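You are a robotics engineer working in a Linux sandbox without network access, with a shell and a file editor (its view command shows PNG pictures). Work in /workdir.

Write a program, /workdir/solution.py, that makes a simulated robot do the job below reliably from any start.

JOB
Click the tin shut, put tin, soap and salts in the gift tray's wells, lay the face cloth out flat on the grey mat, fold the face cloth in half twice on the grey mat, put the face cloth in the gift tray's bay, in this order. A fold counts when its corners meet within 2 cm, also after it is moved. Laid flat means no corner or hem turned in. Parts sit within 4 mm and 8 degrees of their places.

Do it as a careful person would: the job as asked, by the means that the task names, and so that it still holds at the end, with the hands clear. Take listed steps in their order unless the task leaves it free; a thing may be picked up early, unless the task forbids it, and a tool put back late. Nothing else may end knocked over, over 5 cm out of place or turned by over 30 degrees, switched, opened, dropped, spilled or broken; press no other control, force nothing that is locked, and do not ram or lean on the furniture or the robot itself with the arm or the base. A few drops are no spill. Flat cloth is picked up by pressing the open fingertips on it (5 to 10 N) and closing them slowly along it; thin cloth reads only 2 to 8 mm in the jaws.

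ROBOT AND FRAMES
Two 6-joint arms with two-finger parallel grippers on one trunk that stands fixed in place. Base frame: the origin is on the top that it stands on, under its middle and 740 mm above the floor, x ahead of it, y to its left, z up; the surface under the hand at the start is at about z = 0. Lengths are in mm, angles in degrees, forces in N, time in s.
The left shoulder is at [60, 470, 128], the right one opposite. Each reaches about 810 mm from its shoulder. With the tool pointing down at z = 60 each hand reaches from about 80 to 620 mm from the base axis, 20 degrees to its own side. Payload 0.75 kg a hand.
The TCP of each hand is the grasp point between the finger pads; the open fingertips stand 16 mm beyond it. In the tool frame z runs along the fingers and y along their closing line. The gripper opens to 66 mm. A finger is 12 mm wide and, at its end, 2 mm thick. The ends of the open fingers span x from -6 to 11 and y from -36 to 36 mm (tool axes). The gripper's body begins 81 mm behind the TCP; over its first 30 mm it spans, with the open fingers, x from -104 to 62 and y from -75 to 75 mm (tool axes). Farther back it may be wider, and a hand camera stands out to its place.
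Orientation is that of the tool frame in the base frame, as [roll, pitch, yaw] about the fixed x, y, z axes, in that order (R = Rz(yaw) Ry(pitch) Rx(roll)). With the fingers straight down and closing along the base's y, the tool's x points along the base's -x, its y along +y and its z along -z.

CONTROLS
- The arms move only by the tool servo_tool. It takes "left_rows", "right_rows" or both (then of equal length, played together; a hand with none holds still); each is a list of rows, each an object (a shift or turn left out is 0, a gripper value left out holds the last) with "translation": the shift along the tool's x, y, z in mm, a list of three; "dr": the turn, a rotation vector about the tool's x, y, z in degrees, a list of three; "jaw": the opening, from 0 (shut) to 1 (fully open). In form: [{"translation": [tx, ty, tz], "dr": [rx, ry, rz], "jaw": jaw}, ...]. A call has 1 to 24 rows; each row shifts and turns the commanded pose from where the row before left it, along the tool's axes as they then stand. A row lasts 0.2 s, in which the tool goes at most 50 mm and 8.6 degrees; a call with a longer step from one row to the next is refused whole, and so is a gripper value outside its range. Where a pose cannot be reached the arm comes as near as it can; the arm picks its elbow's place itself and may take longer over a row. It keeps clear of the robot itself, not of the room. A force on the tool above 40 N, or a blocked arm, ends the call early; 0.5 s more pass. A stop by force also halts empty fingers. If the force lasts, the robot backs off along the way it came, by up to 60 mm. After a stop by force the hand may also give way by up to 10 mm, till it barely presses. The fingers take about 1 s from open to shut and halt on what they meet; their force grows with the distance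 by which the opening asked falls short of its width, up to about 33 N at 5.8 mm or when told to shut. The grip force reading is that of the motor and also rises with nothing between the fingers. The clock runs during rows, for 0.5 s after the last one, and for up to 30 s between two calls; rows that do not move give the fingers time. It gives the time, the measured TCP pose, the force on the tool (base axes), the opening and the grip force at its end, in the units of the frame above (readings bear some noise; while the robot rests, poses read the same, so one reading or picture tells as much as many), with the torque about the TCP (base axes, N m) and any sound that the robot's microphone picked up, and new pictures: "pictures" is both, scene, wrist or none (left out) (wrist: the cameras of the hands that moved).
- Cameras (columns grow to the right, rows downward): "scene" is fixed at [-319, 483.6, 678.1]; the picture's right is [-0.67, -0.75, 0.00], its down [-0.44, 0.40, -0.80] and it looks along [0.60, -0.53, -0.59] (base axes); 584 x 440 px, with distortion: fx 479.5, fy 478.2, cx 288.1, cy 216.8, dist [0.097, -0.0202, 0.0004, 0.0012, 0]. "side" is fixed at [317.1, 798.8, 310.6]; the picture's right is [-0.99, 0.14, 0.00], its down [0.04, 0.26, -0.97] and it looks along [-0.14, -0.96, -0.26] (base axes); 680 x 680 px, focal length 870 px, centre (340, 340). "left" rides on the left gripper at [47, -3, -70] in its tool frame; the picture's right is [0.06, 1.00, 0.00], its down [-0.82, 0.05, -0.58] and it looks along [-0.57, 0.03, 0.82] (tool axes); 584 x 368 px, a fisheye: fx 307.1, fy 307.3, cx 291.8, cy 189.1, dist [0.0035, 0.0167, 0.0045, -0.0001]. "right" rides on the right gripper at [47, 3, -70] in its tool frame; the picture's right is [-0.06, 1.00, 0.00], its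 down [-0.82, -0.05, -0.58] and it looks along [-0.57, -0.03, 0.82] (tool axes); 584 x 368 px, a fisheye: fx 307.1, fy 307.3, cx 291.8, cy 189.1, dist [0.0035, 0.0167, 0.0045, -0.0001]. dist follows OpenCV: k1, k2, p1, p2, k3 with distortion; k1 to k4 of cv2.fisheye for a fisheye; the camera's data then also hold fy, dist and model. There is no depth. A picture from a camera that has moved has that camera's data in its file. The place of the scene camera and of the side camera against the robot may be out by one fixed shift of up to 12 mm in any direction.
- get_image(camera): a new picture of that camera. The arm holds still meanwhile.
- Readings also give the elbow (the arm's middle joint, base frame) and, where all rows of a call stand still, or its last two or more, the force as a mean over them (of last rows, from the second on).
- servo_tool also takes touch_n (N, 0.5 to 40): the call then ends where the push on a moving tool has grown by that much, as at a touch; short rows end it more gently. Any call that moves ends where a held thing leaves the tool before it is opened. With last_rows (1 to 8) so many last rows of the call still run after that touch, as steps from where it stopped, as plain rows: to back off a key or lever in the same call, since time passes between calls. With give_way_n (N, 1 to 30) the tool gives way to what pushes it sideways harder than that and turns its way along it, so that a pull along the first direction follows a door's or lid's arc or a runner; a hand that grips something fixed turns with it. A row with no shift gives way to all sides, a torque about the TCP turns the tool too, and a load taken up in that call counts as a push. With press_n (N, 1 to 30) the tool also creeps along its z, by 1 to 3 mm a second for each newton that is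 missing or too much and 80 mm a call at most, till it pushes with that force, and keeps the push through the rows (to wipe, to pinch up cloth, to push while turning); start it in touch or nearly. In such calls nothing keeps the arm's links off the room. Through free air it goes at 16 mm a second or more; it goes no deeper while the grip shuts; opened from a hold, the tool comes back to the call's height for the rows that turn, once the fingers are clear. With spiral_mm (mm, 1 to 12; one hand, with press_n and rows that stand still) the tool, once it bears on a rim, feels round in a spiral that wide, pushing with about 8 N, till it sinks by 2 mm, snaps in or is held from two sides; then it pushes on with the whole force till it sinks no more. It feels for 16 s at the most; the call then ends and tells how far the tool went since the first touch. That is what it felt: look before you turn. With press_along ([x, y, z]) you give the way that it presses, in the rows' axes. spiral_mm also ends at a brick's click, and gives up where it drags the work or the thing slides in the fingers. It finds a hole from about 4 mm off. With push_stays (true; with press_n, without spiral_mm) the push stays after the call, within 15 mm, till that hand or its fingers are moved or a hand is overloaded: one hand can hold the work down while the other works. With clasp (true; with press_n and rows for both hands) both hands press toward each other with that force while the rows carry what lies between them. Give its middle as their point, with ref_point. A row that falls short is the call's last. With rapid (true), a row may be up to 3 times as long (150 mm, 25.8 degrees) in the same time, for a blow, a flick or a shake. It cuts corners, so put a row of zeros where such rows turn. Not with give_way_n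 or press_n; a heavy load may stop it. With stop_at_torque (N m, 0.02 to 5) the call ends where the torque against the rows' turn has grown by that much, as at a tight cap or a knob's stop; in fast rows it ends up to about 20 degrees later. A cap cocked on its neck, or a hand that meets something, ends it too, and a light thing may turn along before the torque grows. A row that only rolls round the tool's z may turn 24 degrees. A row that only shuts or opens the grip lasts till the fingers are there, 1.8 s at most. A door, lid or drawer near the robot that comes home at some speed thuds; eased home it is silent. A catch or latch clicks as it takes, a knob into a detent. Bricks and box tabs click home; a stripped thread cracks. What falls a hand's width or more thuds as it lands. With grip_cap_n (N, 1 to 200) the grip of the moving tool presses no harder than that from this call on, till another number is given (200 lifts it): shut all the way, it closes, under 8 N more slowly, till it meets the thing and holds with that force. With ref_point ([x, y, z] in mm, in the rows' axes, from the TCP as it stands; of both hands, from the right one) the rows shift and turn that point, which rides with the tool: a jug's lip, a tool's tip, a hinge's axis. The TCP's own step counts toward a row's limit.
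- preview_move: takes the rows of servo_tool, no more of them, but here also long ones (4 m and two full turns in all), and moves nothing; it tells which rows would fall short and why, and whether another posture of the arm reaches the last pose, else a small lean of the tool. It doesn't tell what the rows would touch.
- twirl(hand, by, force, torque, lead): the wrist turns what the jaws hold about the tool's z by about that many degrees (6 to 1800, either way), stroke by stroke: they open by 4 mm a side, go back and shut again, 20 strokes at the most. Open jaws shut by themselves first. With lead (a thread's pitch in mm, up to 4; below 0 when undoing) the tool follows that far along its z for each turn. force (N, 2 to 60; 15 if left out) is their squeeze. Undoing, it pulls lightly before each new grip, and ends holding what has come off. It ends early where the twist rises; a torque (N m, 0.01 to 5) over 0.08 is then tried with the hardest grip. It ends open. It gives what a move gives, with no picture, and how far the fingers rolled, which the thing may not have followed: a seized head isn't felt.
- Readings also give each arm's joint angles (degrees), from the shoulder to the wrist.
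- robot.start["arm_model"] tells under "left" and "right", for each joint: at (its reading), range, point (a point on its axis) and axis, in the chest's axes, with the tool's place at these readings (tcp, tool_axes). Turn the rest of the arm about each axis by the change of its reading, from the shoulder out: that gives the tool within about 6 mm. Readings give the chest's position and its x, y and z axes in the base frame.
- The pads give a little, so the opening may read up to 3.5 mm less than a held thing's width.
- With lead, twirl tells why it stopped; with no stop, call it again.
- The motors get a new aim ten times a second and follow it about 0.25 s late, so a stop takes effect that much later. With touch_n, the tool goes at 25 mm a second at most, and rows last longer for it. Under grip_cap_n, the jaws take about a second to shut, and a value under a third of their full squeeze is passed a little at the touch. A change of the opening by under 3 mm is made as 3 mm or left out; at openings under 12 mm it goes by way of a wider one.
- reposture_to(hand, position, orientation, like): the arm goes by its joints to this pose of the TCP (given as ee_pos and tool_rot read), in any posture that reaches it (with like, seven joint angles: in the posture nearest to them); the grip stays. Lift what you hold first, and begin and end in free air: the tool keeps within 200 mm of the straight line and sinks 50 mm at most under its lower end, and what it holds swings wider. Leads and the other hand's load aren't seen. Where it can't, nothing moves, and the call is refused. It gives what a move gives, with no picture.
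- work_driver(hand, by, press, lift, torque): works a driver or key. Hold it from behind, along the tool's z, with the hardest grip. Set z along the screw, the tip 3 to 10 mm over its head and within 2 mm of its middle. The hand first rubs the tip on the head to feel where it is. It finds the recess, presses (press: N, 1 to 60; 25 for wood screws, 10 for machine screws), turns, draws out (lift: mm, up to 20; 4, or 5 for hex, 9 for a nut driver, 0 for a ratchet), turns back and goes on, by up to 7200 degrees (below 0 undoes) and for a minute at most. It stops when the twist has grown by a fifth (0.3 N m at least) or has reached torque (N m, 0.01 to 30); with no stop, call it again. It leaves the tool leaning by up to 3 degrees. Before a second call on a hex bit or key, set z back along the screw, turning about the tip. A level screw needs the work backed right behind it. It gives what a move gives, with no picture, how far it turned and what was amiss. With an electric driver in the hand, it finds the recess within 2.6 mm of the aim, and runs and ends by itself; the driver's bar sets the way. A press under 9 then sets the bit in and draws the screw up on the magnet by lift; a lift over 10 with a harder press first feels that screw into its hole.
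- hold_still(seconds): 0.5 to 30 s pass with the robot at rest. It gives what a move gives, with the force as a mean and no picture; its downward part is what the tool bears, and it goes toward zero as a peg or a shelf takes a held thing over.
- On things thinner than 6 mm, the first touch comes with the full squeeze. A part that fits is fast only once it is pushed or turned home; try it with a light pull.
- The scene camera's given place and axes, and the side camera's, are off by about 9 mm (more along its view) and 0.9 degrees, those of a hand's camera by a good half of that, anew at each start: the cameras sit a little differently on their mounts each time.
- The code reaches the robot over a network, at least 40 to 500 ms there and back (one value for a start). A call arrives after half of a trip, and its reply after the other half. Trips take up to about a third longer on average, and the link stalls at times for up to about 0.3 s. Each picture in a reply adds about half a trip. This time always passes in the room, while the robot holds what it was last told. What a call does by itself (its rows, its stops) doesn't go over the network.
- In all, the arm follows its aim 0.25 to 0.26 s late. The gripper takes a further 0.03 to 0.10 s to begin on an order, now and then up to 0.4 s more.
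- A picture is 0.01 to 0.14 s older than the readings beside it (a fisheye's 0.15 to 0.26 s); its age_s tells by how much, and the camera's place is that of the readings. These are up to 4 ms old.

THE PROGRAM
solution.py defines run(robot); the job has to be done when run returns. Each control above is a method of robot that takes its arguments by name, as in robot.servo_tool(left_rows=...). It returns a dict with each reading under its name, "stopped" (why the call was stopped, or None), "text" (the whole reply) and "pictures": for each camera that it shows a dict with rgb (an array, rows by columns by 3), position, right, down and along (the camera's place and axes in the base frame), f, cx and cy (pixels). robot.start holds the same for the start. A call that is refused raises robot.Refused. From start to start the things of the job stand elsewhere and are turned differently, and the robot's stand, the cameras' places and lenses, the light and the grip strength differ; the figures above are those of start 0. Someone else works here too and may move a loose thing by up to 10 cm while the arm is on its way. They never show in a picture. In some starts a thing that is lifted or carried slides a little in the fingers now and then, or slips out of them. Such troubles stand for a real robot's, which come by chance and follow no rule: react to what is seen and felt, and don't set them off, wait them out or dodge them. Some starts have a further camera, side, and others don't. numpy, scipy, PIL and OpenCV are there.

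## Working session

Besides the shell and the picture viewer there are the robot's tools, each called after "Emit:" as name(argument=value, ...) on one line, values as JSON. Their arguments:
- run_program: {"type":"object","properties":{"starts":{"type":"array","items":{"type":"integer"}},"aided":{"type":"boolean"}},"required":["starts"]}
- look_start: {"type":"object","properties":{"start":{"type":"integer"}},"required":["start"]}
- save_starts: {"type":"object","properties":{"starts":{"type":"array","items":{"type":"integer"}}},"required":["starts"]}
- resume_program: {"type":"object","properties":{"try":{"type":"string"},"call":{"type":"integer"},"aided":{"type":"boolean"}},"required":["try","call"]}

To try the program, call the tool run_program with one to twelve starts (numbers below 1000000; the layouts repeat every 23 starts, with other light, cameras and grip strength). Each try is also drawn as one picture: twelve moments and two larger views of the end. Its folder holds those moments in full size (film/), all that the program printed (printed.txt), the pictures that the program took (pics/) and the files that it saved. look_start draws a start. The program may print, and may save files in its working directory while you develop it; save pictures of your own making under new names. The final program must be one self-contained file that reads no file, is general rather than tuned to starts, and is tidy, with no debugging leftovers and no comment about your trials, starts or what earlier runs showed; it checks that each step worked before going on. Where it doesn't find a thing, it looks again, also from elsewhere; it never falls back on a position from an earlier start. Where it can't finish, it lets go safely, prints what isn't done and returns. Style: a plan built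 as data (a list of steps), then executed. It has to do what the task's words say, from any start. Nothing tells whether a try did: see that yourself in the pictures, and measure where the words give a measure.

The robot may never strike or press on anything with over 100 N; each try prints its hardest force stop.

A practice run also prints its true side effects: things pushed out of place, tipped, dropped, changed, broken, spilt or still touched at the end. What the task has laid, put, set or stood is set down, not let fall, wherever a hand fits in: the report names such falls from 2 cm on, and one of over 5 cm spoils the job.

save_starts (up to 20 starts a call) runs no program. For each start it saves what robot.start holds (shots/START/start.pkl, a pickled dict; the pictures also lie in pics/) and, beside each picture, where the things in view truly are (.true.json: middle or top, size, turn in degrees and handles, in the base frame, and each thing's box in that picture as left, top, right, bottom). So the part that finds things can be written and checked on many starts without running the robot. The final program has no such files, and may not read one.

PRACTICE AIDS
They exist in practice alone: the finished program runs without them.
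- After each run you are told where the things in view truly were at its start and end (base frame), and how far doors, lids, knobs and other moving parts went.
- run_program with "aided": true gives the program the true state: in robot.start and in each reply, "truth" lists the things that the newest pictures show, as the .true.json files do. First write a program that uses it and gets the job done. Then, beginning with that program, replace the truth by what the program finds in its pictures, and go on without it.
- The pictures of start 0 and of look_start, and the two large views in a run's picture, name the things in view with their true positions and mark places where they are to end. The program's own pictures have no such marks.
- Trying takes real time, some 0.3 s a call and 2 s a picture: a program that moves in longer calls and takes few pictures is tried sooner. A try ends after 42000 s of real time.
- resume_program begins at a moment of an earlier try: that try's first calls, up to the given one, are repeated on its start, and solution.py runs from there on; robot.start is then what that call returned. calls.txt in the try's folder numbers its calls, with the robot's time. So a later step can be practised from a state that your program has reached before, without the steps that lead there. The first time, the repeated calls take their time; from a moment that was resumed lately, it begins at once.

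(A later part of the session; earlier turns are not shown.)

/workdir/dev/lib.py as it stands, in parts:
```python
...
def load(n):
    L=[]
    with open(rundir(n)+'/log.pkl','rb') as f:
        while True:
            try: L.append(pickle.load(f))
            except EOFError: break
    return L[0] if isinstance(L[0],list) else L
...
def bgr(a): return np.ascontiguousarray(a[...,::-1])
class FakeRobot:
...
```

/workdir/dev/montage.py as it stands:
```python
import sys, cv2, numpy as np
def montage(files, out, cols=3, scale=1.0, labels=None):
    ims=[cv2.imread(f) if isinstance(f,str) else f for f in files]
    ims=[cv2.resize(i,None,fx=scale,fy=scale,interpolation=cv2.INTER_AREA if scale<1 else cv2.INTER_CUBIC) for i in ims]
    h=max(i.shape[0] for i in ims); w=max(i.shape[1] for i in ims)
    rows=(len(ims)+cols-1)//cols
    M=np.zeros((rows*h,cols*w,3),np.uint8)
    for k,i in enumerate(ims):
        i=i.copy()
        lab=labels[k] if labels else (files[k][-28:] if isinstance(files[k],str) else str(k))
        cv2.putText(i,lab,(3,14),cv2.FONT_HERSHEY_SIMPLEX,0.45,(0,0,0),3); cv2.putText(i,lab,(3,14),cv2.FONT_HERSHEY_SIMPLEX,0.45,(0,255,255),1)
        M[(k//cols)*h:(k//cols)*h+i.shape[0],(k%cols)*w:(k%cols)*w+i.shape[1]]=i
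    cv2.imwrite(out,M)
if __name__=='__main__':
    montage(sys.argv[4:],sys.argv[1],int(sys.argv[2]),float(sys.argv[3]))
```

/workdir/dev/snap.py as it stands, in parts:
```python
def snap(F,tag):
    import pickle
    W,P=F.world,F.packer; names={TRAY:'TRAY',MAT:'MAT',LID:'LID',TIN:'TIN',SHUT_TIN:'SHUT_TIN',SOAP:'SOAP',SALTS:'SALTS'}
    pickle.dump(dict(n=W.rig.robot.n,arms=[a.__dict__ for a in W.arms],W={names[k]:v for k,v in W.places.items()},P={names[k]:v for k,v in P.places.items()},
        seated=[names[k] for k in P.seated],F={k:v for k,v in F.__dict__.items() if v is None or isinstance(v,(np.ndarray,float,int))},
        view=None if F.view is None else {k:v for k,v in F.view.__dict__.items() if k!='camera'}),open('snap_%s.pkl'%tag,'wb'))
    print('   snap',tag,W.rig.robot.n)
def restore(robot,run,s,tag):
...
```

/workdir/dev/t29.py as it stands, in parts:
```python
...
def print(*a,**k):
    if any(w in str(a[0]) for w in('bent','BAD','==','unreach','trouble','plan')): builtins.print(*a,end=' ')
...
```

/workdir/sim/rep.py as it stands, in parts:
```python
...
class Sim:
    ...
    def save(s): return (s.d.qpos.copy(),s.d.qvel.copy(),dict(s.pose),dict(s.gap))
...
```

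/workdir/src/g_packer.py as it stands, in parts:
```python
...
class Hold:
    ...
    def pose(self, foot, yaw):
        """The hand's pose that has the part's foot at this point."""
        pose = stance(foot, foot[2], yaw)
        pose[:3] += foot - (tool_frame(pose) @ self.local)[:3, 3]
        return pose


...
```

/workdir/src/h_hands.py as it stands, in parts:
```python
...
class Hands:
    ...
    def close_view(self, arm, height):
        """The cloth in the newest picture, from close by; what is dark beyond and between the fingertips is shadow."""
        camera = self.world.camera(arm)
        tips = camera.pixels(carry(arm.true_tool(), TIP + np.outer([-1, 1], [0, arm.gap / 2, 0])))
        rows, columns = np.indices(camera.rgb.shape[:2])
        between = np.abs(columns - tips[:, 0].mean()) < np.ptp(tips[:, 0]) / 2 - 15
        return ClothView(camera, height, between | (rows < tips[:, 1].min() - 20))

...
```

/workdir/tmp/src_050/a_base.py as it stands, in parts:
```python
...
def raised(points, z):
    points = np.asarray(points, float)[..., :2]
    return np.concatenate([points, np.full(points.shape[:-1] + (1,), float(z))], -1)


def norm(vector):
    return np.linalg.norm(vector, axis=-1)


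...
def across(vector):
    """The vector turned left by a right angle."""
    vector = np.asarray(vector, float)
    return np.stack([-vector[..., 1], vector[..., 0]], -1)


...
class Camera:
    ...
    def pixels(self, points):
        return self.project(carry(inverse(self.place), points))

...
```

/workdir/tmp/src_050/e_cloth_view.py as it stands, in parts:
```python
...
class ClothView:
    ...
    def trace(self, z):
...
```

```bash
cd /workdir && cat dev/snap.py dev/logwrap.py dev/lib.py dev/t30.py; cat src/e_cloth_view.py
```

```text
def snap(F,tag):
    import pickle
    W,P=F.world,F.packer; names={TRAY:'TRAY',MAT:'MAT',LID:'LID',TIN:'TIN',SHUT_TIN:'SHUT_TIN',SOAP:'SOAP',SALTS:'SALTS'}
    pickle.dump(dict(n=W.rig.robot.n,arms=[a.__dict__ for a in W.arms],W={names[k]:v for k,v in W.places.items()},P={names[k]:v for k,v in P.places.items()},
        seated=[names[k] for k in P.seated],F={k:v for k,v in F.__dict__.items() if v is None or isinstance(v,(np.ndarray,float,int))},
        view=None if F.view is None else {k:v for k,v in F.view.__dict__.items() if k!='camera'}),open('snap_%s.pkl'%tag,'wb'))
    print('   snap',tag,W.rig.robot.n)
def restore(robot,run,s,tag):
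    import pickle
    d=pickle.load(open('/workdir/runs/%03d_start%d/snap_%s.pkl'%(run,s,tag),'rb')); rig=Rig.__new__(Rig); rig.robot,rig.reply,rig.snaps=robot,robot.start,0
    rig.left,rig.right=Arm.__new__(Arm),Arm.__new__(Arm)
    for a,x in zip((rig.left,rig.right),d['arms']): a.__dict__=x; a.update(robot.start)
    W=World(rig); g=globals(); W.places={g[k]:v for k,v in d['W'].items()}; P=Packer(W); P.places={g[k]:v for k,v in d['P'].items()}; P.seated={g[k] for k in d['seated']}
    F=Folder(W,P); F.__dict__.update(d['F'])
    if d['view']: F.view=ClothView.__new__(ClothView); F.view.__dict__=d['view']
    return F


import pickle as _pickle, time as _time
np.set_printoptions(suppress=True, linewidth=200, precision=1)
class _Log:
    def __init__(s, robot):
        s._r = robot; s.start = robot.start; s.Refused = robot.Refused; s.n = 0
        s.f = open('log.pkl', 'wb'); s.t0 = _time.time(); s.note(dict(name='start', kw={}, out=robot.start))
    def note(s, rec):
        _pickle.dump(rec, s.f); s.f.flush()
    def __getattr__(s, name):
        def call(**kw):
            out = getattr(s._r, name)(**kw); s.n += 1; s._last = out
            s.note(dict(name=name, kw=kw, out=out, wall=_time.time() - s.t0))
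            if name != 'preview_move' and 'time_s' in out:
                line = '#%d t%.1f w%.0f' % (s.n, out['time_s'], _time.time() - s.t0)
                for h in ('left', 'right'):
                    if h + '_rows' in kw:
                        line += ' %s %s F%s g%.1f/%.0f' % (h[0].upper(), np.array(out[h + '_ee_pos']), np.array(out[h + '_ft_force']).round(0), out[h + '_finger_gap'], out[h + '_grasp_force'])
                extra = [l for l in out['text'].split('\n') if l and not l.startswith(('time_s', 'left_', 'right_', 'chest', 'left joints', 'right joints'))]
                print(line, list(out.get('pictures') or {}) or '', ' | '.join(extra)[:260], flush=True)
            else:
                print('#%d' % s.n, name, kw.get('camera', ''), flush=True)
            return out
        return call
def truth(reply, name):
    return next((t for t in reply.get('truth', []) if t['name'] == name), None)
_run = run
def run(robot):
    import sys, traceback
    real = sys.stdout; sys.stdout = open('trace.txt', 'w', buffering=1); log = _Log(robot)
    try:
        return _run(log)
    except BaseException:
        traceback.print_exc(file=sys.stdout); raise
    finally:
        sys.stdout.close(); sys.stdout = real
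        print('wall %.0f s' % (_time.time() - log.t0), '|', ' / '.join(l.strip() for l in open('trace.txt') if l.startswith('!'))[:int(globals().get("ECHO",1500))])
import os
if os.path.exists('/workdir/tmp/m1.png'): os.remove('/workdir/tmp/m1.png')
import sys,glob,pickle,json; sys.path.insert(0,'/workdir/dev')
for _f in sorted(glob.glob('/workdir/src/[a-y]_*.py')): exec(compile(open(_f).read(),_f,'exec'))
from montage import montage
np.set_printoptions(suppress=True,linewidth=200,precision=2)
def rundir(n): return glob.glob('/workdir/runs/%03d_*'%n)[0] if isinstance(n,int) else n
def load(n):
    L=[]
    with open(rundir(n)+'/log.pkl','rb') as f:
        while True:
            try: L.append(pickle.load(f))
            except EOFError: break
    return L[0] if isinstance(L[0],list) else L
def truth(reply,name): return next((t for t in reply.get('truth',[]) if t['name']==name),None)
def bgr(a): return np.ascontiguousarray(a[...,::-1])
class FakeRobot:
    def __init__(s,start): s.start=start
def read_cal(path):
    return eval([l for l in open(path+'/trace.txt') if l.startswith('CAL')][-1][4:])
def cam_of(L,k,side,cal):
    arm=Arm(side,L[0]['out']); o,m=cal[side[0].upper()]; arm.offsets=np.array(o); arm.mount=np.array(m); arm.update(L[k]['out'])
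    c=Camera(L[k]['out']['pictures'][side]); c.place=arm.true_tool()@arm.mount; return c
def draw_view(v,im=None):
    c=v.camera; im=bgr(c.rgb).copy() if im is None else im
    for p,o in zip(c.pixels(raised(v.outline,3)),v.open): 
        x,y=np.round(p).astype(int)
        if 0<=y<im.shape[0] and 0<=x<im.shape[1]: im[y,x]=(0,255,0) if o else (0,0,255)
    for k in v.corners():
        a,b=np.round(c.pixels(raised([k.point,k.inside(30)],3))).astype(int); cv2.line(im,tuple(a),tuple(b),(255,0,0),1); cv2.putText(im,'%.1f'%k.flaw,tuple(a),0,.45,(255,255,255),1)
    return im
exec(open('/workdir/dev/lib.py').read())
# wrist pictures (apex, down) of fold 1
ims=[];labs=[]
for rs in sys.argv[1].split(','):
    run,s=rs.split(':'); d='/workdir/runs/%03d_start%s'%(int(run),s); L=load(d); n=0; marks=[]
    for l in open(d+'/trace.txt'):
        if l.startswith('#'): n=int(l.split()[0][1:])
        if l.startswith('!'): marks.append((l[1:].split()[0],n))
    for cam in sys.argv[3].split(','):
      for tag in sys.argv[2].split(','):
        name,_,k=tag.partition(':'); n=[n for t,n in marks if t==name][int(k or 0)]
        i=next(i for i in range(n,-1,-1) if cam in (L[i]['out'].get('pictures') or {})); im=bgr(L[i]['out']['pictures'][cam]['rgb'])
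        g=(im/255.)**0.8*255; ims.append(g[20:368,92:492].astype(np.uint8)); labs.append('%s #%d %s %s'%(rs,i,tag,cam[0]))
montage(ims,'/workdir/tmp/m1.png',int(sys.argv[4]),float(sys.argv[5]),labs)


# ---------------------------------------------------------------- the cloth in pictures

CLOTH_SIDE, CLOTH_HEIGHT, LAYER = 280.0, 3.0, 6.0


def fit_line(points):
    """A point on the best line, its direction (first point to last) and the points' scatter."""
    middle = points.mean(0)
    _, spread, axes = np.linalg.svd(points - middle, full_matrices=False)
    return middle, axes[0] * np.sign(axes[0] @ (points[-1] - points[0])), spread[1] / math.sqrt(len(points))


def meeting(point_a, way_a, point_b, way_b):
    return point_a + way_a * ((point_b - point_a) @ across(way_b)) / (way_a @ across(way_b) + 1e-9)


class Corner:
    """A corner of the cloth's outline; `flaw` is small for a true corner that lies flat."""

    def __init__(self, point, inward, angle, flaw):
        self.point, self.inward, self.angle, self.flaw = point, inward, angle, flaw

    def inside(self, depth):
        return self.point + depth * heading(self.inward)


def outside_polygon(points, polygon):
    """How far each point lies outside a polygon; below 0 inside it."""
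    polygon = np.asarray(polygon, np.float32)
    return np.array([-cv2.pointPolygonTest(polygon, (float(x), float(y)), True) for x, y in points])


class Sheet:
    """The four-sided figure that fits an outline. Its corners: far right, far left, near left, near right."""

    def __init__(self, outline):
        corners = cv2.boxPoints(cv2.minAreaRect(outline.astype(np.float32))).astype(float)
        corners = np.array(sorted(corners, key=lambda corner: (bearing(corner - corners.mean(0)) + 90) % 360))
        for reach in (16, 6, 4):
            lines = [self.edge(outline, a, b, reach) for a, b in zip(corners, np.roll(corners, -1, 0))]
            corners = np.array([meeting(*lines[k - 1], *lines[k]) for k in range(4)])
        self.corners, self.middle = corners, corners.mean(0)
        self.sides = norm(np.roll(corners, -1, 0) - corners)
        self.ahead = unit(corners[0] + corners[1] - corners[2] - corners[3])
        self.size = np.array([self.sides[1::2].mean(), self.sides[::2].mean()])
        self.misfit = max(np.abs(outside_polygon(outline, corners)).max(), outside_polygon(corners, outline).max() - 2)

    @staticmethod
    def edge(outline, start, end, reach):
        way = unit(end - start)
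        share = (outline - start) @ way / norm(end - start)
        near = (np.abs((outline - start) @ across(way)) < reach) & (np.abs(share - 0.5) < 0.44)
        return fit_line(outline[near][np.argsort(share[near])])[:2] if near.sum() > 12 else (start, way)

    def corner(self, index):
        return Corner(self.corners[index], bearing(self.middle - self.corners[index]), 90.0, 0.0)


class ClothView:
    """The cloth's outline on the table, anticlockwise in steps of 2 mm, from one picture."""

    STEP = 2.0

    def __init__(self, camera, z=CLOTH_HEIGHT, surely=False):
        self.camera, self.clear = camera, clear_mask(camera.rgb, 3, surely)
        self.outline, self.open = np.zeros((0, 2)), np.zeros(0, bool)
        pink, glare = cloth_mask(camera.rgb), camera.rgb.min(2) > 232
        labels, _ = ndimage.label(pink | glare)
        patches = []
        for label in np.flatnonzero(np.bincount(labels[pink], minlength=1) > 300):
            pixels = np.argwhere(pink & (labels == label))[:, ::-1]
            middle = camera.on_plane(pixels.mean(0), z)
            if -120 < middle[0] < 620 and abs(middle[1]) < 750:
                patches.append((labels == label) & hull_mask(pixels, pink.shape))
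        self.mask = ndimage.binary_fill_holes(max(patches, key=np.sum)) if patches else None
        if patches:
            self.trace(z)

    def trace(self, z):
        fine = cv2.resize(cv2.GaussianBlur(self.mask.astype(np.float32), (0, 0), 0.6), None, fx=3, fy=3)
        contours, _ = cv2.findContours((fine > 0.5).astype(np.uint8), cv2.RETR_EXTERNAL, cv2.CHAIN_APPROX_NONE)
        pixels = ndimage.gaussian_filter1d((max(contours, key=len)[:, 0] - 1) / 3, 2, axis=0, mode="wrap")
        points = self.camera.on_plane(pixels, z)[:, :2]
        free = sample(self.clear.astype(np.uint8), pixels, 0) > 0
        if cv2.contourArea(points.astype(np.float32), True) < 0:
            points, free = points[::-1], free[::-1]
        along = np.r_[0, np.cumsum(np.minimum(norm(np.diff(points, axis=0)), 10))]
        marks = np.arange(0, along[-1], self.STEP)
        self.outline = np.stack([np.interp(marks, along, values) for values in points.T], -1)
        self.open = np.interp(marks, along, free) > 0.99

    @property
    def whole(self):
        return len(self.open) > 0 and self.open.mean() > 0.99

    @property
    def area(self):
        return cv2.contourArea(self.outline.astype(np.float32)) if len(self.outline) else 0.0

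    @property
    def middle(self):
        moments = cv2.moments(self.outline.astype(np.float32))
        return np.array([moments["m10"], moments["m01"]]) / moments["m00"]

    def front(self, way, depth):
        """The point `depth` inside the outline, straight that way from its middle."""
        ray = self.middle + np.outer(np.arange(0, 260, 2.0), way)
        return ray[max(np.flatnonzero(outside_polygon(ray, self.outline) < -depth), default=0)]

    def corner_near(self, corner, legs, reach=45.0):
        """The corner expected near that point, whose two edges run about along `legs`; None if it does not show."""
        if not len(self.outline):
            return None
        normals = across(unit(np.roll(self.outline, -2, 0) - np.roll(self.outline, 2, 0)))
        ways = unit(legs)
        edges = [self.outline[self.open & (normals @ other > 0.85)] for other in ways[::-1]]
        shifts = np.arange(-reach, reach + 1, 3.0)
        best = (0.0, None)
        for angle in range(-16, 17, 2):
            axes = ways @ turn([0, 0, angle])[:2, :2].T
            votes = []
            for edge, order, length in zip(edges, (1, -1), norm(legs)):
                along, off = ((edge - corner) @ np.linalg.inv(axes[::order])).T
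                within = np.abs(along - shifts[:, None] - length / 2) < length / 2
                votes.append(within @ np.exp(-((off[:, None] - shifts) / 3) ** 2))
            score = votes[0] * votes[1].T
            if score.max() > best[0]:
                best = (score.max(), corner + shifts[list(np.unravel_index(score.argmax(), score.shape))] @ axes, axes)
        if best[0] < 40:
            return None
        _, corner, axes = best
        lines = []
        for edge, way, length in zip(edges, axes, norm(legs)):
            along = (edge - corner) @ way
            near = (np.abs((edge - corner) @ across(way)) < 4) & (along > 0) & (along < length)
            points = edge[near][np.argsort(along[near])]
            lines.append(fit_line(points)[:2] if np.ptp(along[near]) > 35 else (points.mean(0), way))
        return meeting(*lines[0], *lines[1])

    def full_square(self):
        """The corners of the square that the cloth would cover if it lay open."""
        best = (-1.0, None)
        for angle in range(90):
            axes = np.array([heading(angle), heading(angle + 90)])
            local = self.outline @ axes.T
            ends = np.array([np.percentile(local, 2, 0) + CLOTH_SIDE / 2, np.percentile(local, 98, 0) - CLOTH_SIDE / 2])
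            for x, y in np.ndindex(2, 2):
                centre = np.array([ends[x, 0], ends[y, 1]])
                score = np.exp(-(outside_box(local, centre, (CLOTH_SIDE, CLOTH_SIDE)) / 4) ** 2).sum()
                if score > best[0]:
                    best = (score, box_corners(centre, (CLOTH_SIDE, CLOTH_SIDE)) @ axes)
        return best[1]

    def corners(self, leg=34):
        """The outline's sharp corners, the best first."""
        count, far, near = len(self.outline), round(leg / self.STEP), 3
        if count < 4 * far:
            return []
        before, after = (unit(np.roll(self.outline, shift, 0) - self.outline) for shift in (7, -7))
        bend = np.where((across(after) * before).sum(1) > 0, (before * after).sum(1), -1)
        found = []
        for index in np.flatnonzero((bend > -0.62) & (bend == ndimage.maximum_filter1d(bend, 13, mode="wrap"))):
            legs = [(index + way * np.arange(near, far + 1)) % count for way in (-1, 1)]
            if not self.open[(index + np.arange(-10, 11)) % count].all():
                continue
            legs = [leg[np.logical_and.accumulate(self.open[leg])] for leg in legs]
            (point_a, way_a, scatter_a), (point_b, way_b, scatter_b) = (fit_line(self.outline[leg]) for leg in legs)
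            point = meeting(point_a, way_a, point_b, way_b)
            angle = math.degrees(math.acos(np.clip(way_a @ way_b, -1, 1)))
            flaw = abs(angle - 90) / 10 + scatter_a + scatter_b + norm(self.outline - point).min() / 2
            found.append(Corner(point, bearing(way_a + way_b), angle, flaw))
        return sorted(found, key=lambda corner: corner.flaw)
```

```bash
cd /workdir && cat src/d_world.py
```

```text
# ---------------------------------------------------------------- looking and calibrating

HAND_POINTS = np.array([[x, y, z] for x, y, z in (
    (3, -36, 12), (3, 36, 12), (3, -50, -45), (3, 50, -45), (25, -75, -85), (25, 75, -85), (-25, -75, -85),
    (-25, 75, -85), (62, 0, -85), (-104, -25, -95), (-104, 25, -95), (-104, 0, -140), (0, 0, -140), (0, 0, -200))])


def room_for_hand(pose, bases):
    """How far a hand at this pose stays from the mast and the arms' bases."""
    points = carry(tool_frame(pose), HAND_POINTS)
    mast = norm(points[:, :2] + np.outer(np.maximum(points[:, 2] - 80, 0), [0.3, 0]))
    room = (mast - np.interp(points[:, 2], [60, 75, 95, 110], [50, 35, 35, 24])).min()
    for base in bases:
        room = min(room, (norm(points[:, :2] - base) - np.where(points[:, 2] < 25, 112, 78)).min())
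    return room


def room_between(first, second):
    """How far two hands at these poses stay from each other."""
    way = unit(first[:2] - second[:2])
    near, far = (carry(tool_frame(pose), HAND_POINTS)[:, :2] @ way for pose in (second, first))
    return far.min() - near.max()


class Sighting:
    """A shape seen by a hand's camera, with the arm's readings at that moment."""

    def __init__(self, arm, thing, fit, play):
        self.arm, self.thing, self.local = arm, thing, fit.local
        self.joints, self.read = arm.joints, arm.read
        spread = 0.36 * np.linalg.inv(fit.information + np.diag([1e-3] * 3 + [1e-2] * 3))
        spread += np.diag(np.repeat(play, 3) ** 2)
        self.whiten = np.linalg.cholesky(np.linalg.inv(spread)).T


class World:
    """Where tray and mat are, and the arms' calibration against them."""

    def __init__(self, rig):
        self.rig = rig
        self.arms = (rig.left, rig.right)
        self.places = {}
        self.sightings = []

    @property
    def tray(self):
        return self.places[TRAY]

    @property
    def mat(self):
        return self.places[MAT]

    def can_stand(self, arm, pose, room=15):
        return room_for_hand(pose, [other.base for other in self.arms]) > room and arm.reaches(pose)

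    def headroom(self, pose):
        """How far the hand's body stays above the tray and the filled wells."""
        points = carry(inverse(self.tray) @ tool_frame(pose), HAND_POINTS[2:])
        tops = np.where(outside_box(points, (0, 0), TRAY_SIZE) < 12, TRAY_TOP, 0.0)
        tops[outside_box(points, (0, TIN_WELL[1]), (186, 60)) < 18] = 68
        return (points[:, 2] - tops).min()

    def rest_pose(self, arm):
        """Out of the other arm's way, high over the table."""
        point = arm.base + [210, -0.1 * arm.base[1]]
        return stance(point, 220, arm.outward(point))

    def park(self, arm, **options):
        rest = self.rest_pose(arm)
        if norm(arm.goal[:3] - rest[:3]) > 5 and not self.travel(arm, rest, **options):
            free = stance(arm.goal[:2] + [60, 0], arm.goal[2] + 80, arm.goal[3])
            if not (self.rig.go(arm, free, speed=80) and self.travel(arm, rest, **options)):
                raise Trouble("the " + arm.side + " arm is held up")

    def within_reach(self, arm, pose):
        """The pose, drawn at its height toward the arm's rest as far as it must be."""
        way = (self.rest_pose(arm) - pose) * [1, 1, 0, 1, 1, 1]
        return next((pose + way * share for share in np.arange(0, 1, 0.04) if arm.reaches(pose + way * share)), pose)

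    def travel(self, arm, pose, height=110, speed=220, **options):
        """Go to a pose by way of a safe height."""
        path = []
        if norm(pose[:2] - arm.goal[:2]) > 30:
            first, last = (shifted(end, up=max(height - end[2], 0)) for end in (arm.goal, pose))
            count = math.ceil(max(norm((last - first)[:3]) / 88, norm((last - first)[3:]) / 21))
            shares = np.linspace(0, 1, count + 1)[int(arm.goal[2] >= height):count + int(pose[2] < height)]
            path = [self.within_reach(arm, first + (last - first) * share) for share in shares]
        return self.rig.go(arm, *path, pose, speed=speed, **options)

    def vantage(self, arm, target, distance, twist, tilt, aim):
        """A pose near the wished one whose camera sees `target` at the angle `aim` from the fingers' line."""
        wishes = sorted(((abs(more) / 30 + abs(lean) / 8 + (1 - near) * 14, more, lean, near)
                         for more in range(-150, 151, 30) for lean in (-16, -8, 0, 8, 16, 32, 48)
                         for near in (1.0, 0.9, 0.8)))
        for _, more, lean, near in wishes:
            yaw = arm.outward(target) + twist + more
            pose = stance((0, 0), 0, yaw, heading(yaw) * (tilt + lean))
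            tool = tool_frame(pose)
            sight = tool[:3, :3] @ turn([0, -aim, 0])[:, 2]
            pose[:3] += raised(target, 0) - sight * distance * near - carry(tool, arm.mount[:3, 3])
            if pose[2] > 100 and abs(tilt + lean) < 40 and self.can_stand(arm, pose, 40):
                return pose
        return None

    def camera(self, arm):
        """The arm's newest picture, placed by the calibration."""
        if arm.side not in self.rig.reply["pictures"]:
            self.rig.stay([arm], 2, pictures="wrist")
        camera = Camera(self.rig.reply["pictures"][arm.side])
        camera.place = arm.true_tool() @ arm.mount
        return camera

    def look(self, arm, target, distance, twist, tilt, aim=30):
        """A picture of the target by that arm's camera, or None if it cannot get there."""
        pose = self.vantage(arm, target, distance, twist, tilt, aim)
        if pose is None:
            return None
        other = self.arms[arm is self.arms[0]]
        if norm(other.goal[:2] - pose[:2]) < 330:
            self.park(other)
        self.travel(arm, pose, rest=2, jaw=FULL_GAP, pictures="wrist")
        return self.camera(arm)

    def clear_for(self, thing, camera):
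        """The pixels in which nothing known hides the thing's edges."""
        clear = clear_mask(camera.rgb) & ~ndimage.binary_dilation(cloth_mask(camera.rgb), iterations=4)
        if thing is MAT and TRAY in self.places:
            clear &= ~box_mask(camera, self.tray, TRAY_SIZE, TRAY_TOP, 15)
        return clear

    def level(self, place):
        return flat_frame(place[0, 3], place[1, 3], bearing(place[:, 0]))

    def discover(self, arm, thing, spots, part):
        """Search the table for a thing, from one spot after another."""
        for spot, twist in spots:
            for enough in (part, 0.7 * part):
                camera = self.look(arm, spot, 430, twist, -28)
                if camera is None:
                    break
                fit = thing.find(camera, self.clear_for(thing, camera))
                if thing.trusts(fit, enough):
                    self.places[thing] = self.level(camera.place @ fit.local)
                    self.note(arm, thing, fit)
                    return True
                if not thing.trusts(fit, 0.2):
                    break
                spot = (camera.place @ fit.local)[:2, 3]
        return False

    def note(self, arm, thing, fit):
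        self.sightings.append(Sighting(arm, thing, fit, (0.1, 0.05) if thing is None else (0.7, 0.15)))
        self.adjust()

    def sight(self, arm, thing, camera):
        """Add the picture's view of a thing that is already known to the calibration."""
        clear = self.clear_for(thing, camera)
        fit = max((thing.fit(camera, self.places[thing], reach, clear) for reach in (8, 24)),
                  key=lambda fit: fit.agreed)
        if thing.trusts(fit, 0.25) and norm((camera.place @ fit.local - self.places[thing])[:3, 3]) < 45:
            self.note(arm, thing, fit)
            return True
        return False

    def follow_tray(self, camera, hidden=False, search=False):
        """Update the tray's place from a picture; False if the picture does not bear it out."""
        clear = clear_mask(camera.rgb) & ~ndimage.binary_dilation(cloth_mask(camera.rgb) | hidden, iterations=4)
        fits = [TRAY.fit(camera, self.tray, reach, clear, True) for reach in (8, 24)]
        if search and max(fit.share for fit in fits) < 0.5:
            fits += [TRAY.fit(camera, place, 12, clear, True) for place in TRAY.search(camera, clear)]
        for fit in sorted(fits, key=lambda fit: -fit.agreed * fit.share):
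            place = self.level(camera.place @ fit.local)
            moved = norm((place - self.tray)[:2, 3])
            share, agreed = (0.2, 14) if moved < 2 else (0.3, 25) if moved < 8 else (0.5, 70)
            print("   tray", fit.agreed, "%.2f" % fit.share, (inverse(self.tray) @ place)[:2, 3])  # DEBUG
            if fit.share > share and fit.agreed > agreed:
                self.places[TRAY] = place
                return True
        return False

    def sight_fingers(self, arm, camera):
        """Tie the camera to the fingertips that it sees."""
        fit = finger_edges(arm.gap).fit(camera, camera.place @ inverse(arm.mount), 8, np.ones(camera.rgb.shape[:2]))
        if fit.share > 0.8:
            self.note(arm, None, fit)

    def adjust(self):
        """Fit joint offsets, camera mounts and the things' places to all sightings."""
        things = list(self.places)
        priors = np.tile([1.0, 0.7, 0.7, 2.5, 2.5, 2.5, 5, 5, 5, 0.5, 0.5, 0.5], 2)

        def unpack(values):
            arms = {arm: (part[:6], arm.given_mount @ nudge(part[6:]))
                    for arm, part in zip(self.arms, values[:24].reshape(2, 12))}
            places = {thing: self.places[thing] @ flat_frame(*part)
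                      for thing, part in zip(things, values[24:].reshape(-1, 3))}
            return arms, places

        def misses(values):
            arms, places = unpack(values)
            rows = [values[:24] / priors]
            for seen in self.sightings:
                offsets, mount = arms[seen.arm]
                expected = inverse(mount)
                if seen.thing is not None:
                    expected = expected @ inverse(seen.arm.correction(seen.joints, offsets) @ seen.read)
                    expected = expected @ places[seen.thing]
                miss = expected @ inverse(seen.local)
                rows.append(seen.whiten @ np.r_[miss[:3, 3], turn_of(miss[:3, :3])])
            return np.concatenate(rows)

        mounts = [inverse(arm.given_mount) @ arm.mount for arm in self.arms]
        values = [np.r_[arm.offsets, mount[:3, 3], turn_of(mount[:3, :3])] for arm, mount in zip(self.arms, mounts)]
        solved = least_squares(misses, np.concatenate(values + [np.zeros(3 * len(things))]),
                               loss="soft_l1", f_scale=2.0, max_nfev=12, ftol=1e-3)
        arms, self.places = unpack(solved.x)
        for arm, (offsets, mount) in arms.items():
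            before = arm.pose()
            arm.offsets, arm.mount = offsets, mount
            arm.goal = arm.goal + arm.pose() - before
        print("   adjust", len(self.sightings), "chi %.2f" % np.abs(solved.fun).mean(), np.abs(solved.fun).max().round(1), solved.x[:24], self.tray[:2, 3])  # DEBUG

    def survey(self):
        """Find tray and mat, and calibrate each arm on several views of them."""
        left, right = self.arms
        self.rig.move({arm: [self.rest_pose(arm)] for arm in self.arms}, speed=220, jaw=FULL_GAP)
        if not self.discover(left, TRAY, [((260, 170), 90), ((260, 20), 150), ((200, 280), -150), ((400, 170), 150),
                                          ((150, 120), 150)], 0.45):
            raise Trouble("the gift tray was not found")
        for distance, twist, tilt in ((350, 150, -25), (260, 60, -5), (240, -30, 0), (330, -130, -15)):
            camera = self.look(left, self.tray[:2, 3], distance, twist, tilt)
            if camera is not None and self.sight(left, TRAY, camera) and tilt >= -5:
                camera.place = left.true_tool() @ left.mount
                self.sight_fingers(left, camera)
        if not self.discover(right, MAT, [((190, -170), -150), ((190, -170), 150), ((300, -250), -150),
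                                          ((250, -50), -150), ((250, -350), 150)], 0.5):
            raise Trouble("the grey mat was not found")
        between = (self.tray[:2, 3] + self.mat[:2, 3]) / 2
        for arm, target, distance, twist, tilt in (
                (right, self.mat[:2, 3], 370, -60, -20), (right, between, 350, 0, 10),
                (right, self.mat[:2, 3], 400, 60, -20), (right, self.mat[:2, 3], 310, 150, -5),
                (left, between, 380, -150, -35), (left, self.mat[:2, 3], 370, 0, 12)):
            camera = self.look(arm, target, distance, twist, tilt)
            for thing in (MAT, TRAY) if camera is not None else ():
                self.sight(arm, thing, camera)
                camera.place = arm.true_tool() @ arm.mount
            if camera is not None and arm is right and tilt >= -5:
                self.sight_fingers(arm, camera)
```

```bash
cd /workdir && cat > dev/rp.py <<'E'
exec(open('/workdir/dev/lib.py').read()); exec(open('/workdir/dev/snap.py').read())
import ast,re
def marks(d):
    n=0; M=[]; last=None
    for l in open(d+'/trace.txt'):
        if l.startswith('#'): n=int(l.split()[0][1:])
        if l.startswith('   true'):
            a,b=l[8:].split(' way '); w,o=b.split(' o '); last=(np.array(ast.literal_eval(a),float)+.5*np.sign(np.array(ast.literal_eval(a))),np.array(ast.literal_eval(w)),ast.literal_eval(o.strip()))
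        if l.startswith('!'): M.append((l[1:].split()[0],n,l[1:].strip(),last))
    return M
def state(run,s,L,n,cam,tag='8'):
    i=next(i for i in range(n,-1,-1) if cam in (L[i]['out'].get('pictures') or {}) and 'left_ee_pos' in L[i]['out'])
    return restore(FakeRobot(L[i]['out']),run,s,tag)
def dots(im,c,P,col,r=3):
    for p in c.pixels(np.array(P,float)): cv2.circle(im,tuple(np.round(p).astype(int).tolist()),r,col,1)
E
cat > dev/t56.py <<'E'
exec(open('/workdir/dev/rp.py').read())
ims=[];labs=[]
for rs in sys.argv[1].split(','):
    run,s=map(int,rs.split(':')); d='/workdir/runs/%03d_start%d'%(run,s); L=load(d); M=marks(d)
    i=[k for k,m in enumerate(M) if m[0]=='plan'][1]; M=M[i:]; g=lambda t:[m for m in M if m[0]==t]
    for k,(m,tr) in enumerate(zip(g('corner')[:2],(g('plan')[0],g('apex')[0]))):
        F=state(run,s,L,m[1],'right'); v=F.hands.close_view(F.right,15); c=v.camera; im=(255*(bgr(c.rgb)/255.)**.8).astype(np.uint8)
        for p,o in zip(c.pixels(raised(v.outline,15)),v.open):
            x,y=np.round(p).astype(int)
            if 0<=y<im.shape[0] and 0<=x<im.shape[1]: im[y,x]=(0,255,0) if o else (0,0,255)
        dots(im,c,tr[3][0][2*k:2*k+2],(255,255,0))
        if k: dots(im,c,[raised(tr[3][2],15)],(0,0,255),5)
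        ims.append(im); labs.append(rs)
montage(ims,'/workdir/tmp/m1.png',int(sys.argv[2]),float(sys.argv[3]),labs)
E
python3 dev/t56.py 51:101,51:99,64:141,64:142 2 1.0
```

```text
(no output)
```

View /workdir/tmp/m1.png

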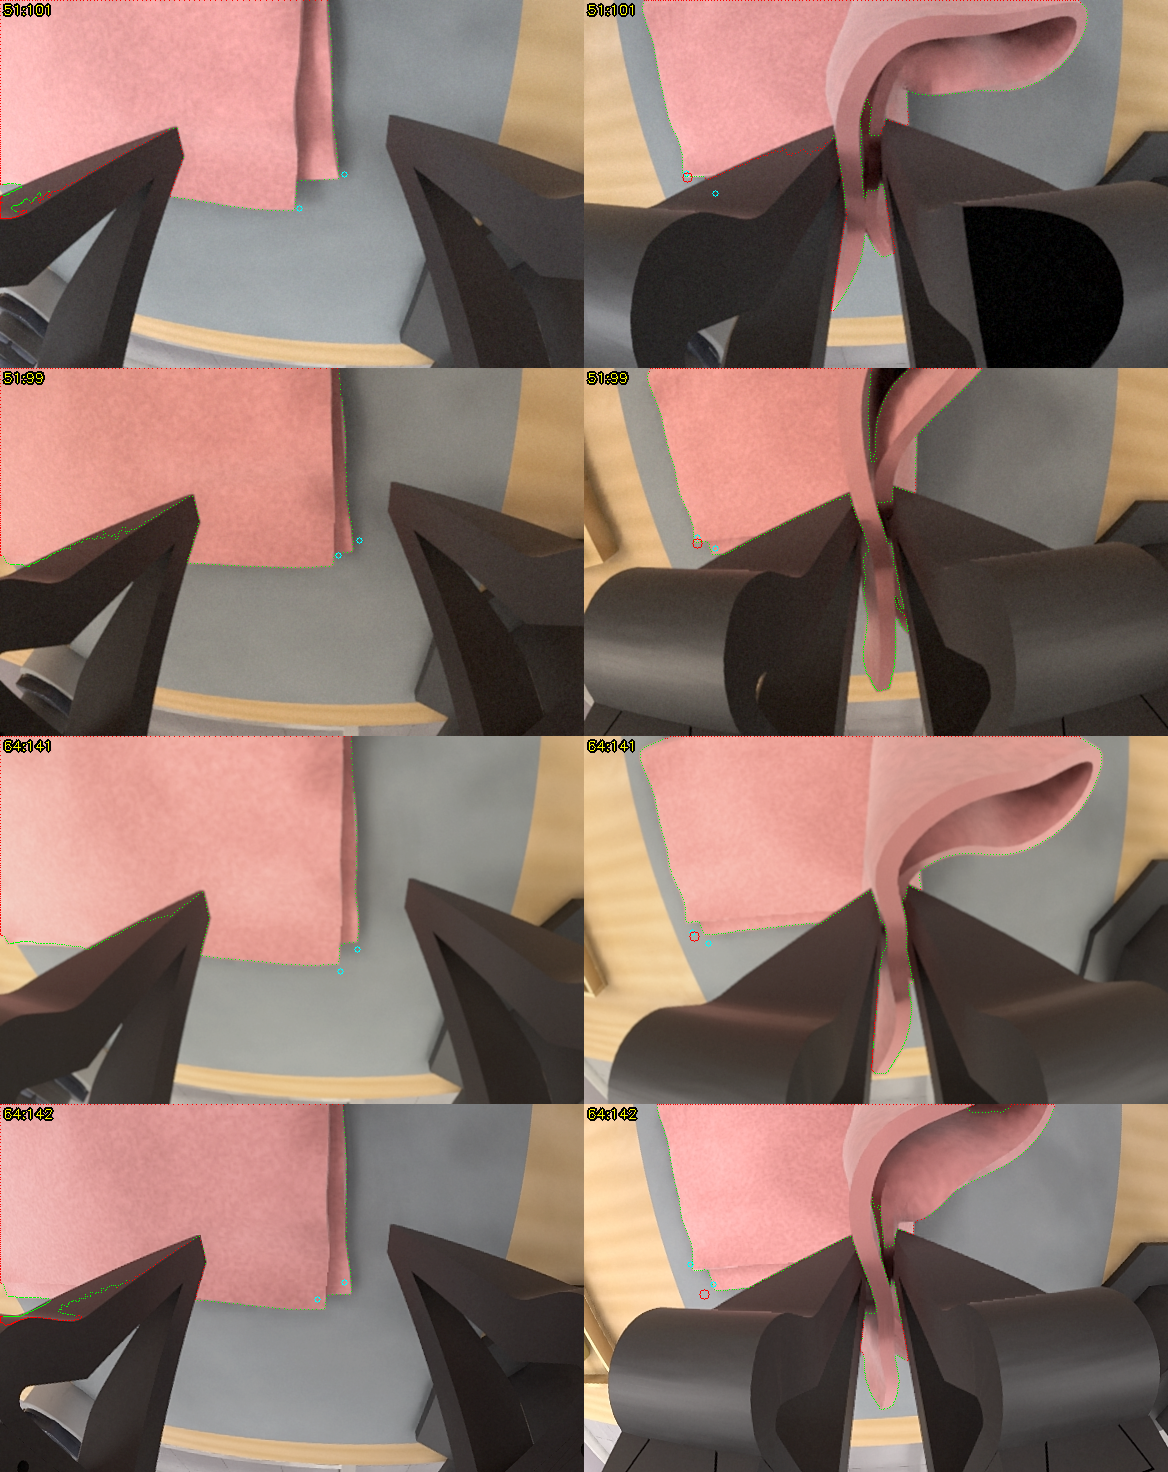

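```bash
cd /workdir && cat > dev/t57.py <<'E'
# fold 2: landing against the hand's place and the true corners
exec(open('/workdir/dev/rp.py').read())
X=[]
for run in map(int,sys.argv[1:]):
  for d in sorted(glob.glob('/workdir/runs/%03d_*'%run)):
    s=int(d.split('start')[1]); M=marks(d)
    try: i=[k for k,m in enumerate(M) if m[0]=='plan'][1]; M=M[i:]; g=lambda t:[m for m in M if m[0]==t][0]; g('wiped')
    except IndexError: continue
    P,way,_=g('plan')[3]; ac=-across(way); B=np.array([way,ac]).T; T=lambda t:g(t)[3][0][:,:2]@B
    if not(T('plan')[0,0]<T('plan')[2,0]-100 and T('plan')[1,0]<T('plan')[3,0]-100): continue
    L=load(d)
    def hand(t):
        i=next(i for i in range(g(t)[1],-1,-1) if L[i]['name']=='servo_tool'); p=restore(FakeRobot(L[i]['out']),run,s,'8').right.pose(); return np.r_[p[:2]@B,p[2],p[3],p[4:]@B]
    h0,h1,h2=hand('took'),hand('taut'),hand('down'); W=T('wiped'); land=W[:2].mean(0)-W[2:].mean(0)
    a=h0[:2]-T('plan')[:2].mean(0); b=h2[:2]-W[2:].mean(0); c=h1[:2]-T('apex')[2:].mean(0)
    ln=np.linalg.norm(T('plan')[:2].mean(0)-T('plan')[2:].mean(0))
    X.append([s,*land,a[1],b[1],land[1]-(b[1]-a[1]),c[1]-a[1],h2[3]-h0[3],h2[5],h2[4],a[0],ln+c[0],b[0],land[0]-b[0],land[0]-b[0]-(ln+c[0]),h2[2],*(T('wiped')[2:].mean(0)-T('apex')[2:].mean(0)),T('plan')[1,0]-T('plan')[0,0],T('plan')[0,1]-T('plan')[1,1],*g('taut')[3][0][:2,2],(T('taut')[:2].mean(0)-h1[:2])[1]+a[1]])
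X=np.array(X); N='start p t inset endAc resT swing twist etilt lean depth flap endAl reach resP z lieAl lieAc sR ovR z0 z1 cornAc'.split()
print(' '.join('%5s'%n for n in N))
for r in X[np.argsort(X[:,5])]: print(' '.join('%5.0f'%x for x in r))
for c in (5,13,14): print(' '.join('%5.2f'%np.corrcoef(X[:,c],X[:,k])[0,1] for k in range(len(N))))
print(' '.join('%5.1f'%x for x in X.mean(0)));print(' '.join('%5.1f'%x for x in X.std(0)))
np.save('/workdir/tmp/f2.npy',X)
E
python3 dev/t57.py 50 51 64 2>&1 | grep -v -e Warn -e stddev
```

```text
start     p     t inset endAc  resT swing twist etilt  lean depth  flap endAl reach  resP     z lieAl lieAc    sR   ovR    z0    z1 cornAc
  151   -11    -4    45    50    -9     8     3     8   -45    12    45   -46    35   -10    33    -0    -0    11    10    26    50     8
  104    -9    -5    47    51    -8    16     6    13   -44    14    42   -40    31   -11    34    -0    -1    10     6    20    46    10
   77   -10    -7    51    52    -8    17     7     9   -45    15    52   -53    43    -9    32    -0    -0     4     5    34    34    20
   79     6   -10    53    50    -7     2     8    18   -43    18    47   -34    39    -8    31    -1    -1    -2     2    20    34    12
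   82    -9    -3    46    50    -7    12     3     5   -45    15    44   -49    40    -4    34    -0    -0     8     9    20    48     9
   80   -12   -10    52    47    -5     6     2    -0   -45    20    47   -58    46    -1    32    -0    -0     4     1    24    40    13
   85   -10    -7    48    47    -5     7     2     4   -35    20    48   -50    39    -9    31    -0    -0     4     2    22    34     9
  142    -3   -10    41    36    -5     4     6    18   -44    12    38   -42    38     1    34    -0    -1    13     3    22    46     7
   72    -3    -5    61    60    -4     6     6    13   -44    20    47   -46    43    -5    33    -0    -1     7     6    32    36    19
   87    -2    -0    49    52    -4    10     5    13   -39    21    49   -51    49     0    31    -0    -1     7     8    26    32    16
   75    -4     2    43    49    -4    16     8    18   -44     7    44   -47    42    -2    33     1    -0    11     5    22    48    13
   74   -14     4    38    46    -4    15    -1    12   -31    11    45   -46    32   -13    28     0    -1    13    13    22    50    10
  149    -5    -4    53    52    -3    11     4     4   -45    20    47   -51    47    -0    32    -0    -0     5    -1    28    28    10
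  150    -1     1    51    55    -3     6     4     5   -45    19    40   -42    40     0    33     0     0     1    -1    18    26    12
  145     1     1    44    48    -3    10     6    13   -44    22    51   -41    42    -9    32    -0    -0     6     5    10    30    13
  106    -0     3    44    49    -3     2    -0     4   -40    11    42   -39    39    -4    30    -0    -0    12     7    18    40     8
  144    -4    -2    38    39    -2     7    -3    -0   -30    10    42   -49    44     3    29     0    -0    13     7    22    50     7
   69    -4    -7    60    55    -2     1     3     0   -45    20    50   -47    43    -6    33     0    -1     4     3    26    28    16
  148    -5    -3    46    44    -2     7     2     9   -40     9    43   -40    35    -9    30    -0    -0    13     8    22    46    11
   88    -1    -1    48    47    -1    -1    -1     4   -35     6    42   -37    36    -6    30    -0    -1    18     9    20    42    11
  154    -1     1    49    49    -0     2     3     9   -35    19    49   -50    49     0    30    -0    -1     7     1    18    32     8
  101     2    18    43    59     2     5     5    18   -44    13    41   -37    40    -1    32    -0    -1    20    13    20    44     7
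  147    -1     2    51    51     2     5     4     5   -45    20    46   -48    47     1    31     1    -1     5    -1    10    36    12
  141    -2     7    52    55     3     8     7    18   -44    14    34   -31    30    -4    32    -0    -0     9     7    30    52    11
  138     4     2    56    55     3     2     4     5   -45    20    46   -44    48     3    33     0    -1     3    -1     4    18    15
   99     3    16    46    58     4    15     7    13   -44    18    46   -35    38    -8    34    -0    -0    10     2    30    56    14
  107     9    10    38    43     4     5    -1    13   -41     9    37   -38    47    10    33     0    -1    19    16    14    44     8
   83   -11    14    48    57     5    21     2     5   -40    12    43   -46    35    -8    33     0    -1    11    11    28    44    15
   93     8     4    32    31     5     1    -8     0   -30     9    37   -41    49    12    29    -0    -0    23    16    10    44    10
 0.15  0.58  0.76 -0.20  0.02  1.00 -0.18 -0.33 -0.10  0.23 -0.16 -0.44  0.37  0.20  0.51 -0.09  0.22 -0.07  0.44  0.21 -0.33  0.06 -0.07
 0.07  0.41 -0.10  0.07 -0.17  0.20 -0.36 -0.16 -0.35  0.02  0.39  0.31 -0.50  1.00  0.71 -0.08  0.13 -0.17 -0.14 -0.24 -0.35 -0.56  0.18
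 0.23  0.61  0.18 -0.29 -0.41  0.51 -0.46 -0.41 -0.23  0.15 -0.10 -0.45 -0.05  0.71  1.00 -0.07  0.20 -0.06  0.33  0.09 -0.44 -0.15 -0.25
109.3  -3.1   0.2  47.3  49.5  -2.0   7.7   3.1   8.9 -41.3  15.0  44.3 -44.0  40.9  -3.4  31.7   0.1  -0.7   9.1   6.0  21.4  40.0  11.5
 30.5   5.8   7.2   6.3   6.5   4.0   5.5   3.5   5.9   4.9   4.8   4.3   6.2   5.5   5.8   1.6   0.3   0.3   5.7   4.8   6.9   8.9   3.4
```

```bash
cd /workdir && cat > tmp/fit2.py <<'E'
import numpy as np,itertools
X=np.load('/workdir/tmp/f2.npy'); N='start p t inset endAc resT swing twist etilt lean depth flap endAl reach resP z lieAl lieAc sR ovR z0 z1 cornAc'.split()
c={n:X[:,i] for i,n in enumerate(N)}
for name in('resT','reach'):
  y=c[name]; R=[]
  for k in (0,1,2,3,4):
    for cols in itertools.combinations('inset endAc swing twist etilt lean depth flap sR ovR'.split(),k):
      A=np.c_[np.ones(len(y)),*[c[n]-c[n].mean() for n in cols]] if k else np.ones((len(y),1)); b=np.linalg.lstsq(A,y,rcond=None)[0]
      H=A@np.linalg.pinv(A); loo=(y-A@b)/(1-np.diag(H)); R.append((np.sqrt((loo**2).mean()),cols,b.round(2)))
  for k in range(5):
    for r in sorted([r for r in R if len(r[1])==k],key=lambda r:r[0])[:2]: print(name,'%.2f'%r[0],*r[1:])
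E
python3 tmp/fit2.py
```

```text
resT 4.17 () [-2.03]
resT 3.84 ('sR',) [-2.03  0.31]
resT 3.85 ('flap',) [-2.03 -0.41]
resT 3.71 ('depth', 'sR') [-2.03  0.36  0.53]
resT 3.83 ('flap', 'sR') [-2.03 -0.25  0.19]
resT 3.52 ('depth', 'flap', 'sR') [-2.03  0.49 -0.38  0.44]
resT 3.70 ('endAc', 'twist', 'flap') [-2.03  0.27 -0.51 -0.4 ]
resT 3.59 ('inset', 'depth', 'flap', 'sR') [-2.03  0.14  0.46 -0.38  0.53]
resT 3.59 ('lean', 'depth', 'flap', 'sR') [-2.03  0.11  0.51 -0.41  0.39]
reach 5.66 () [40.92]
reach 5.39 ('depth',) [40.92  0.45]
reach 5.45 ('etilt',) [40.92 -0.32]
reach 5.12 ('endAc', 'depth') [40.92 -0.37  0.67]
reach 5.25 ('swing', 'flap') [40.92 -0.42  0.48]
reach 5.11 ('endAc', 'etilt', 'depth') [40.92 -0.31 -0.21  0.61]
reach 5.12 ('endAc', 'swing', 'depth') [40.92 -0.29 -0.23  0.61]
reach 5.18 ('endAc', 'swing', 'etilt', 'depth') [40.92 -0.25 -0.2  -0.18  0.57]
reach 5.18 ('inset', 'swing', 'etilt', 'depth') [40.92 -0.3  -0.3  -0.24  0.65]
```

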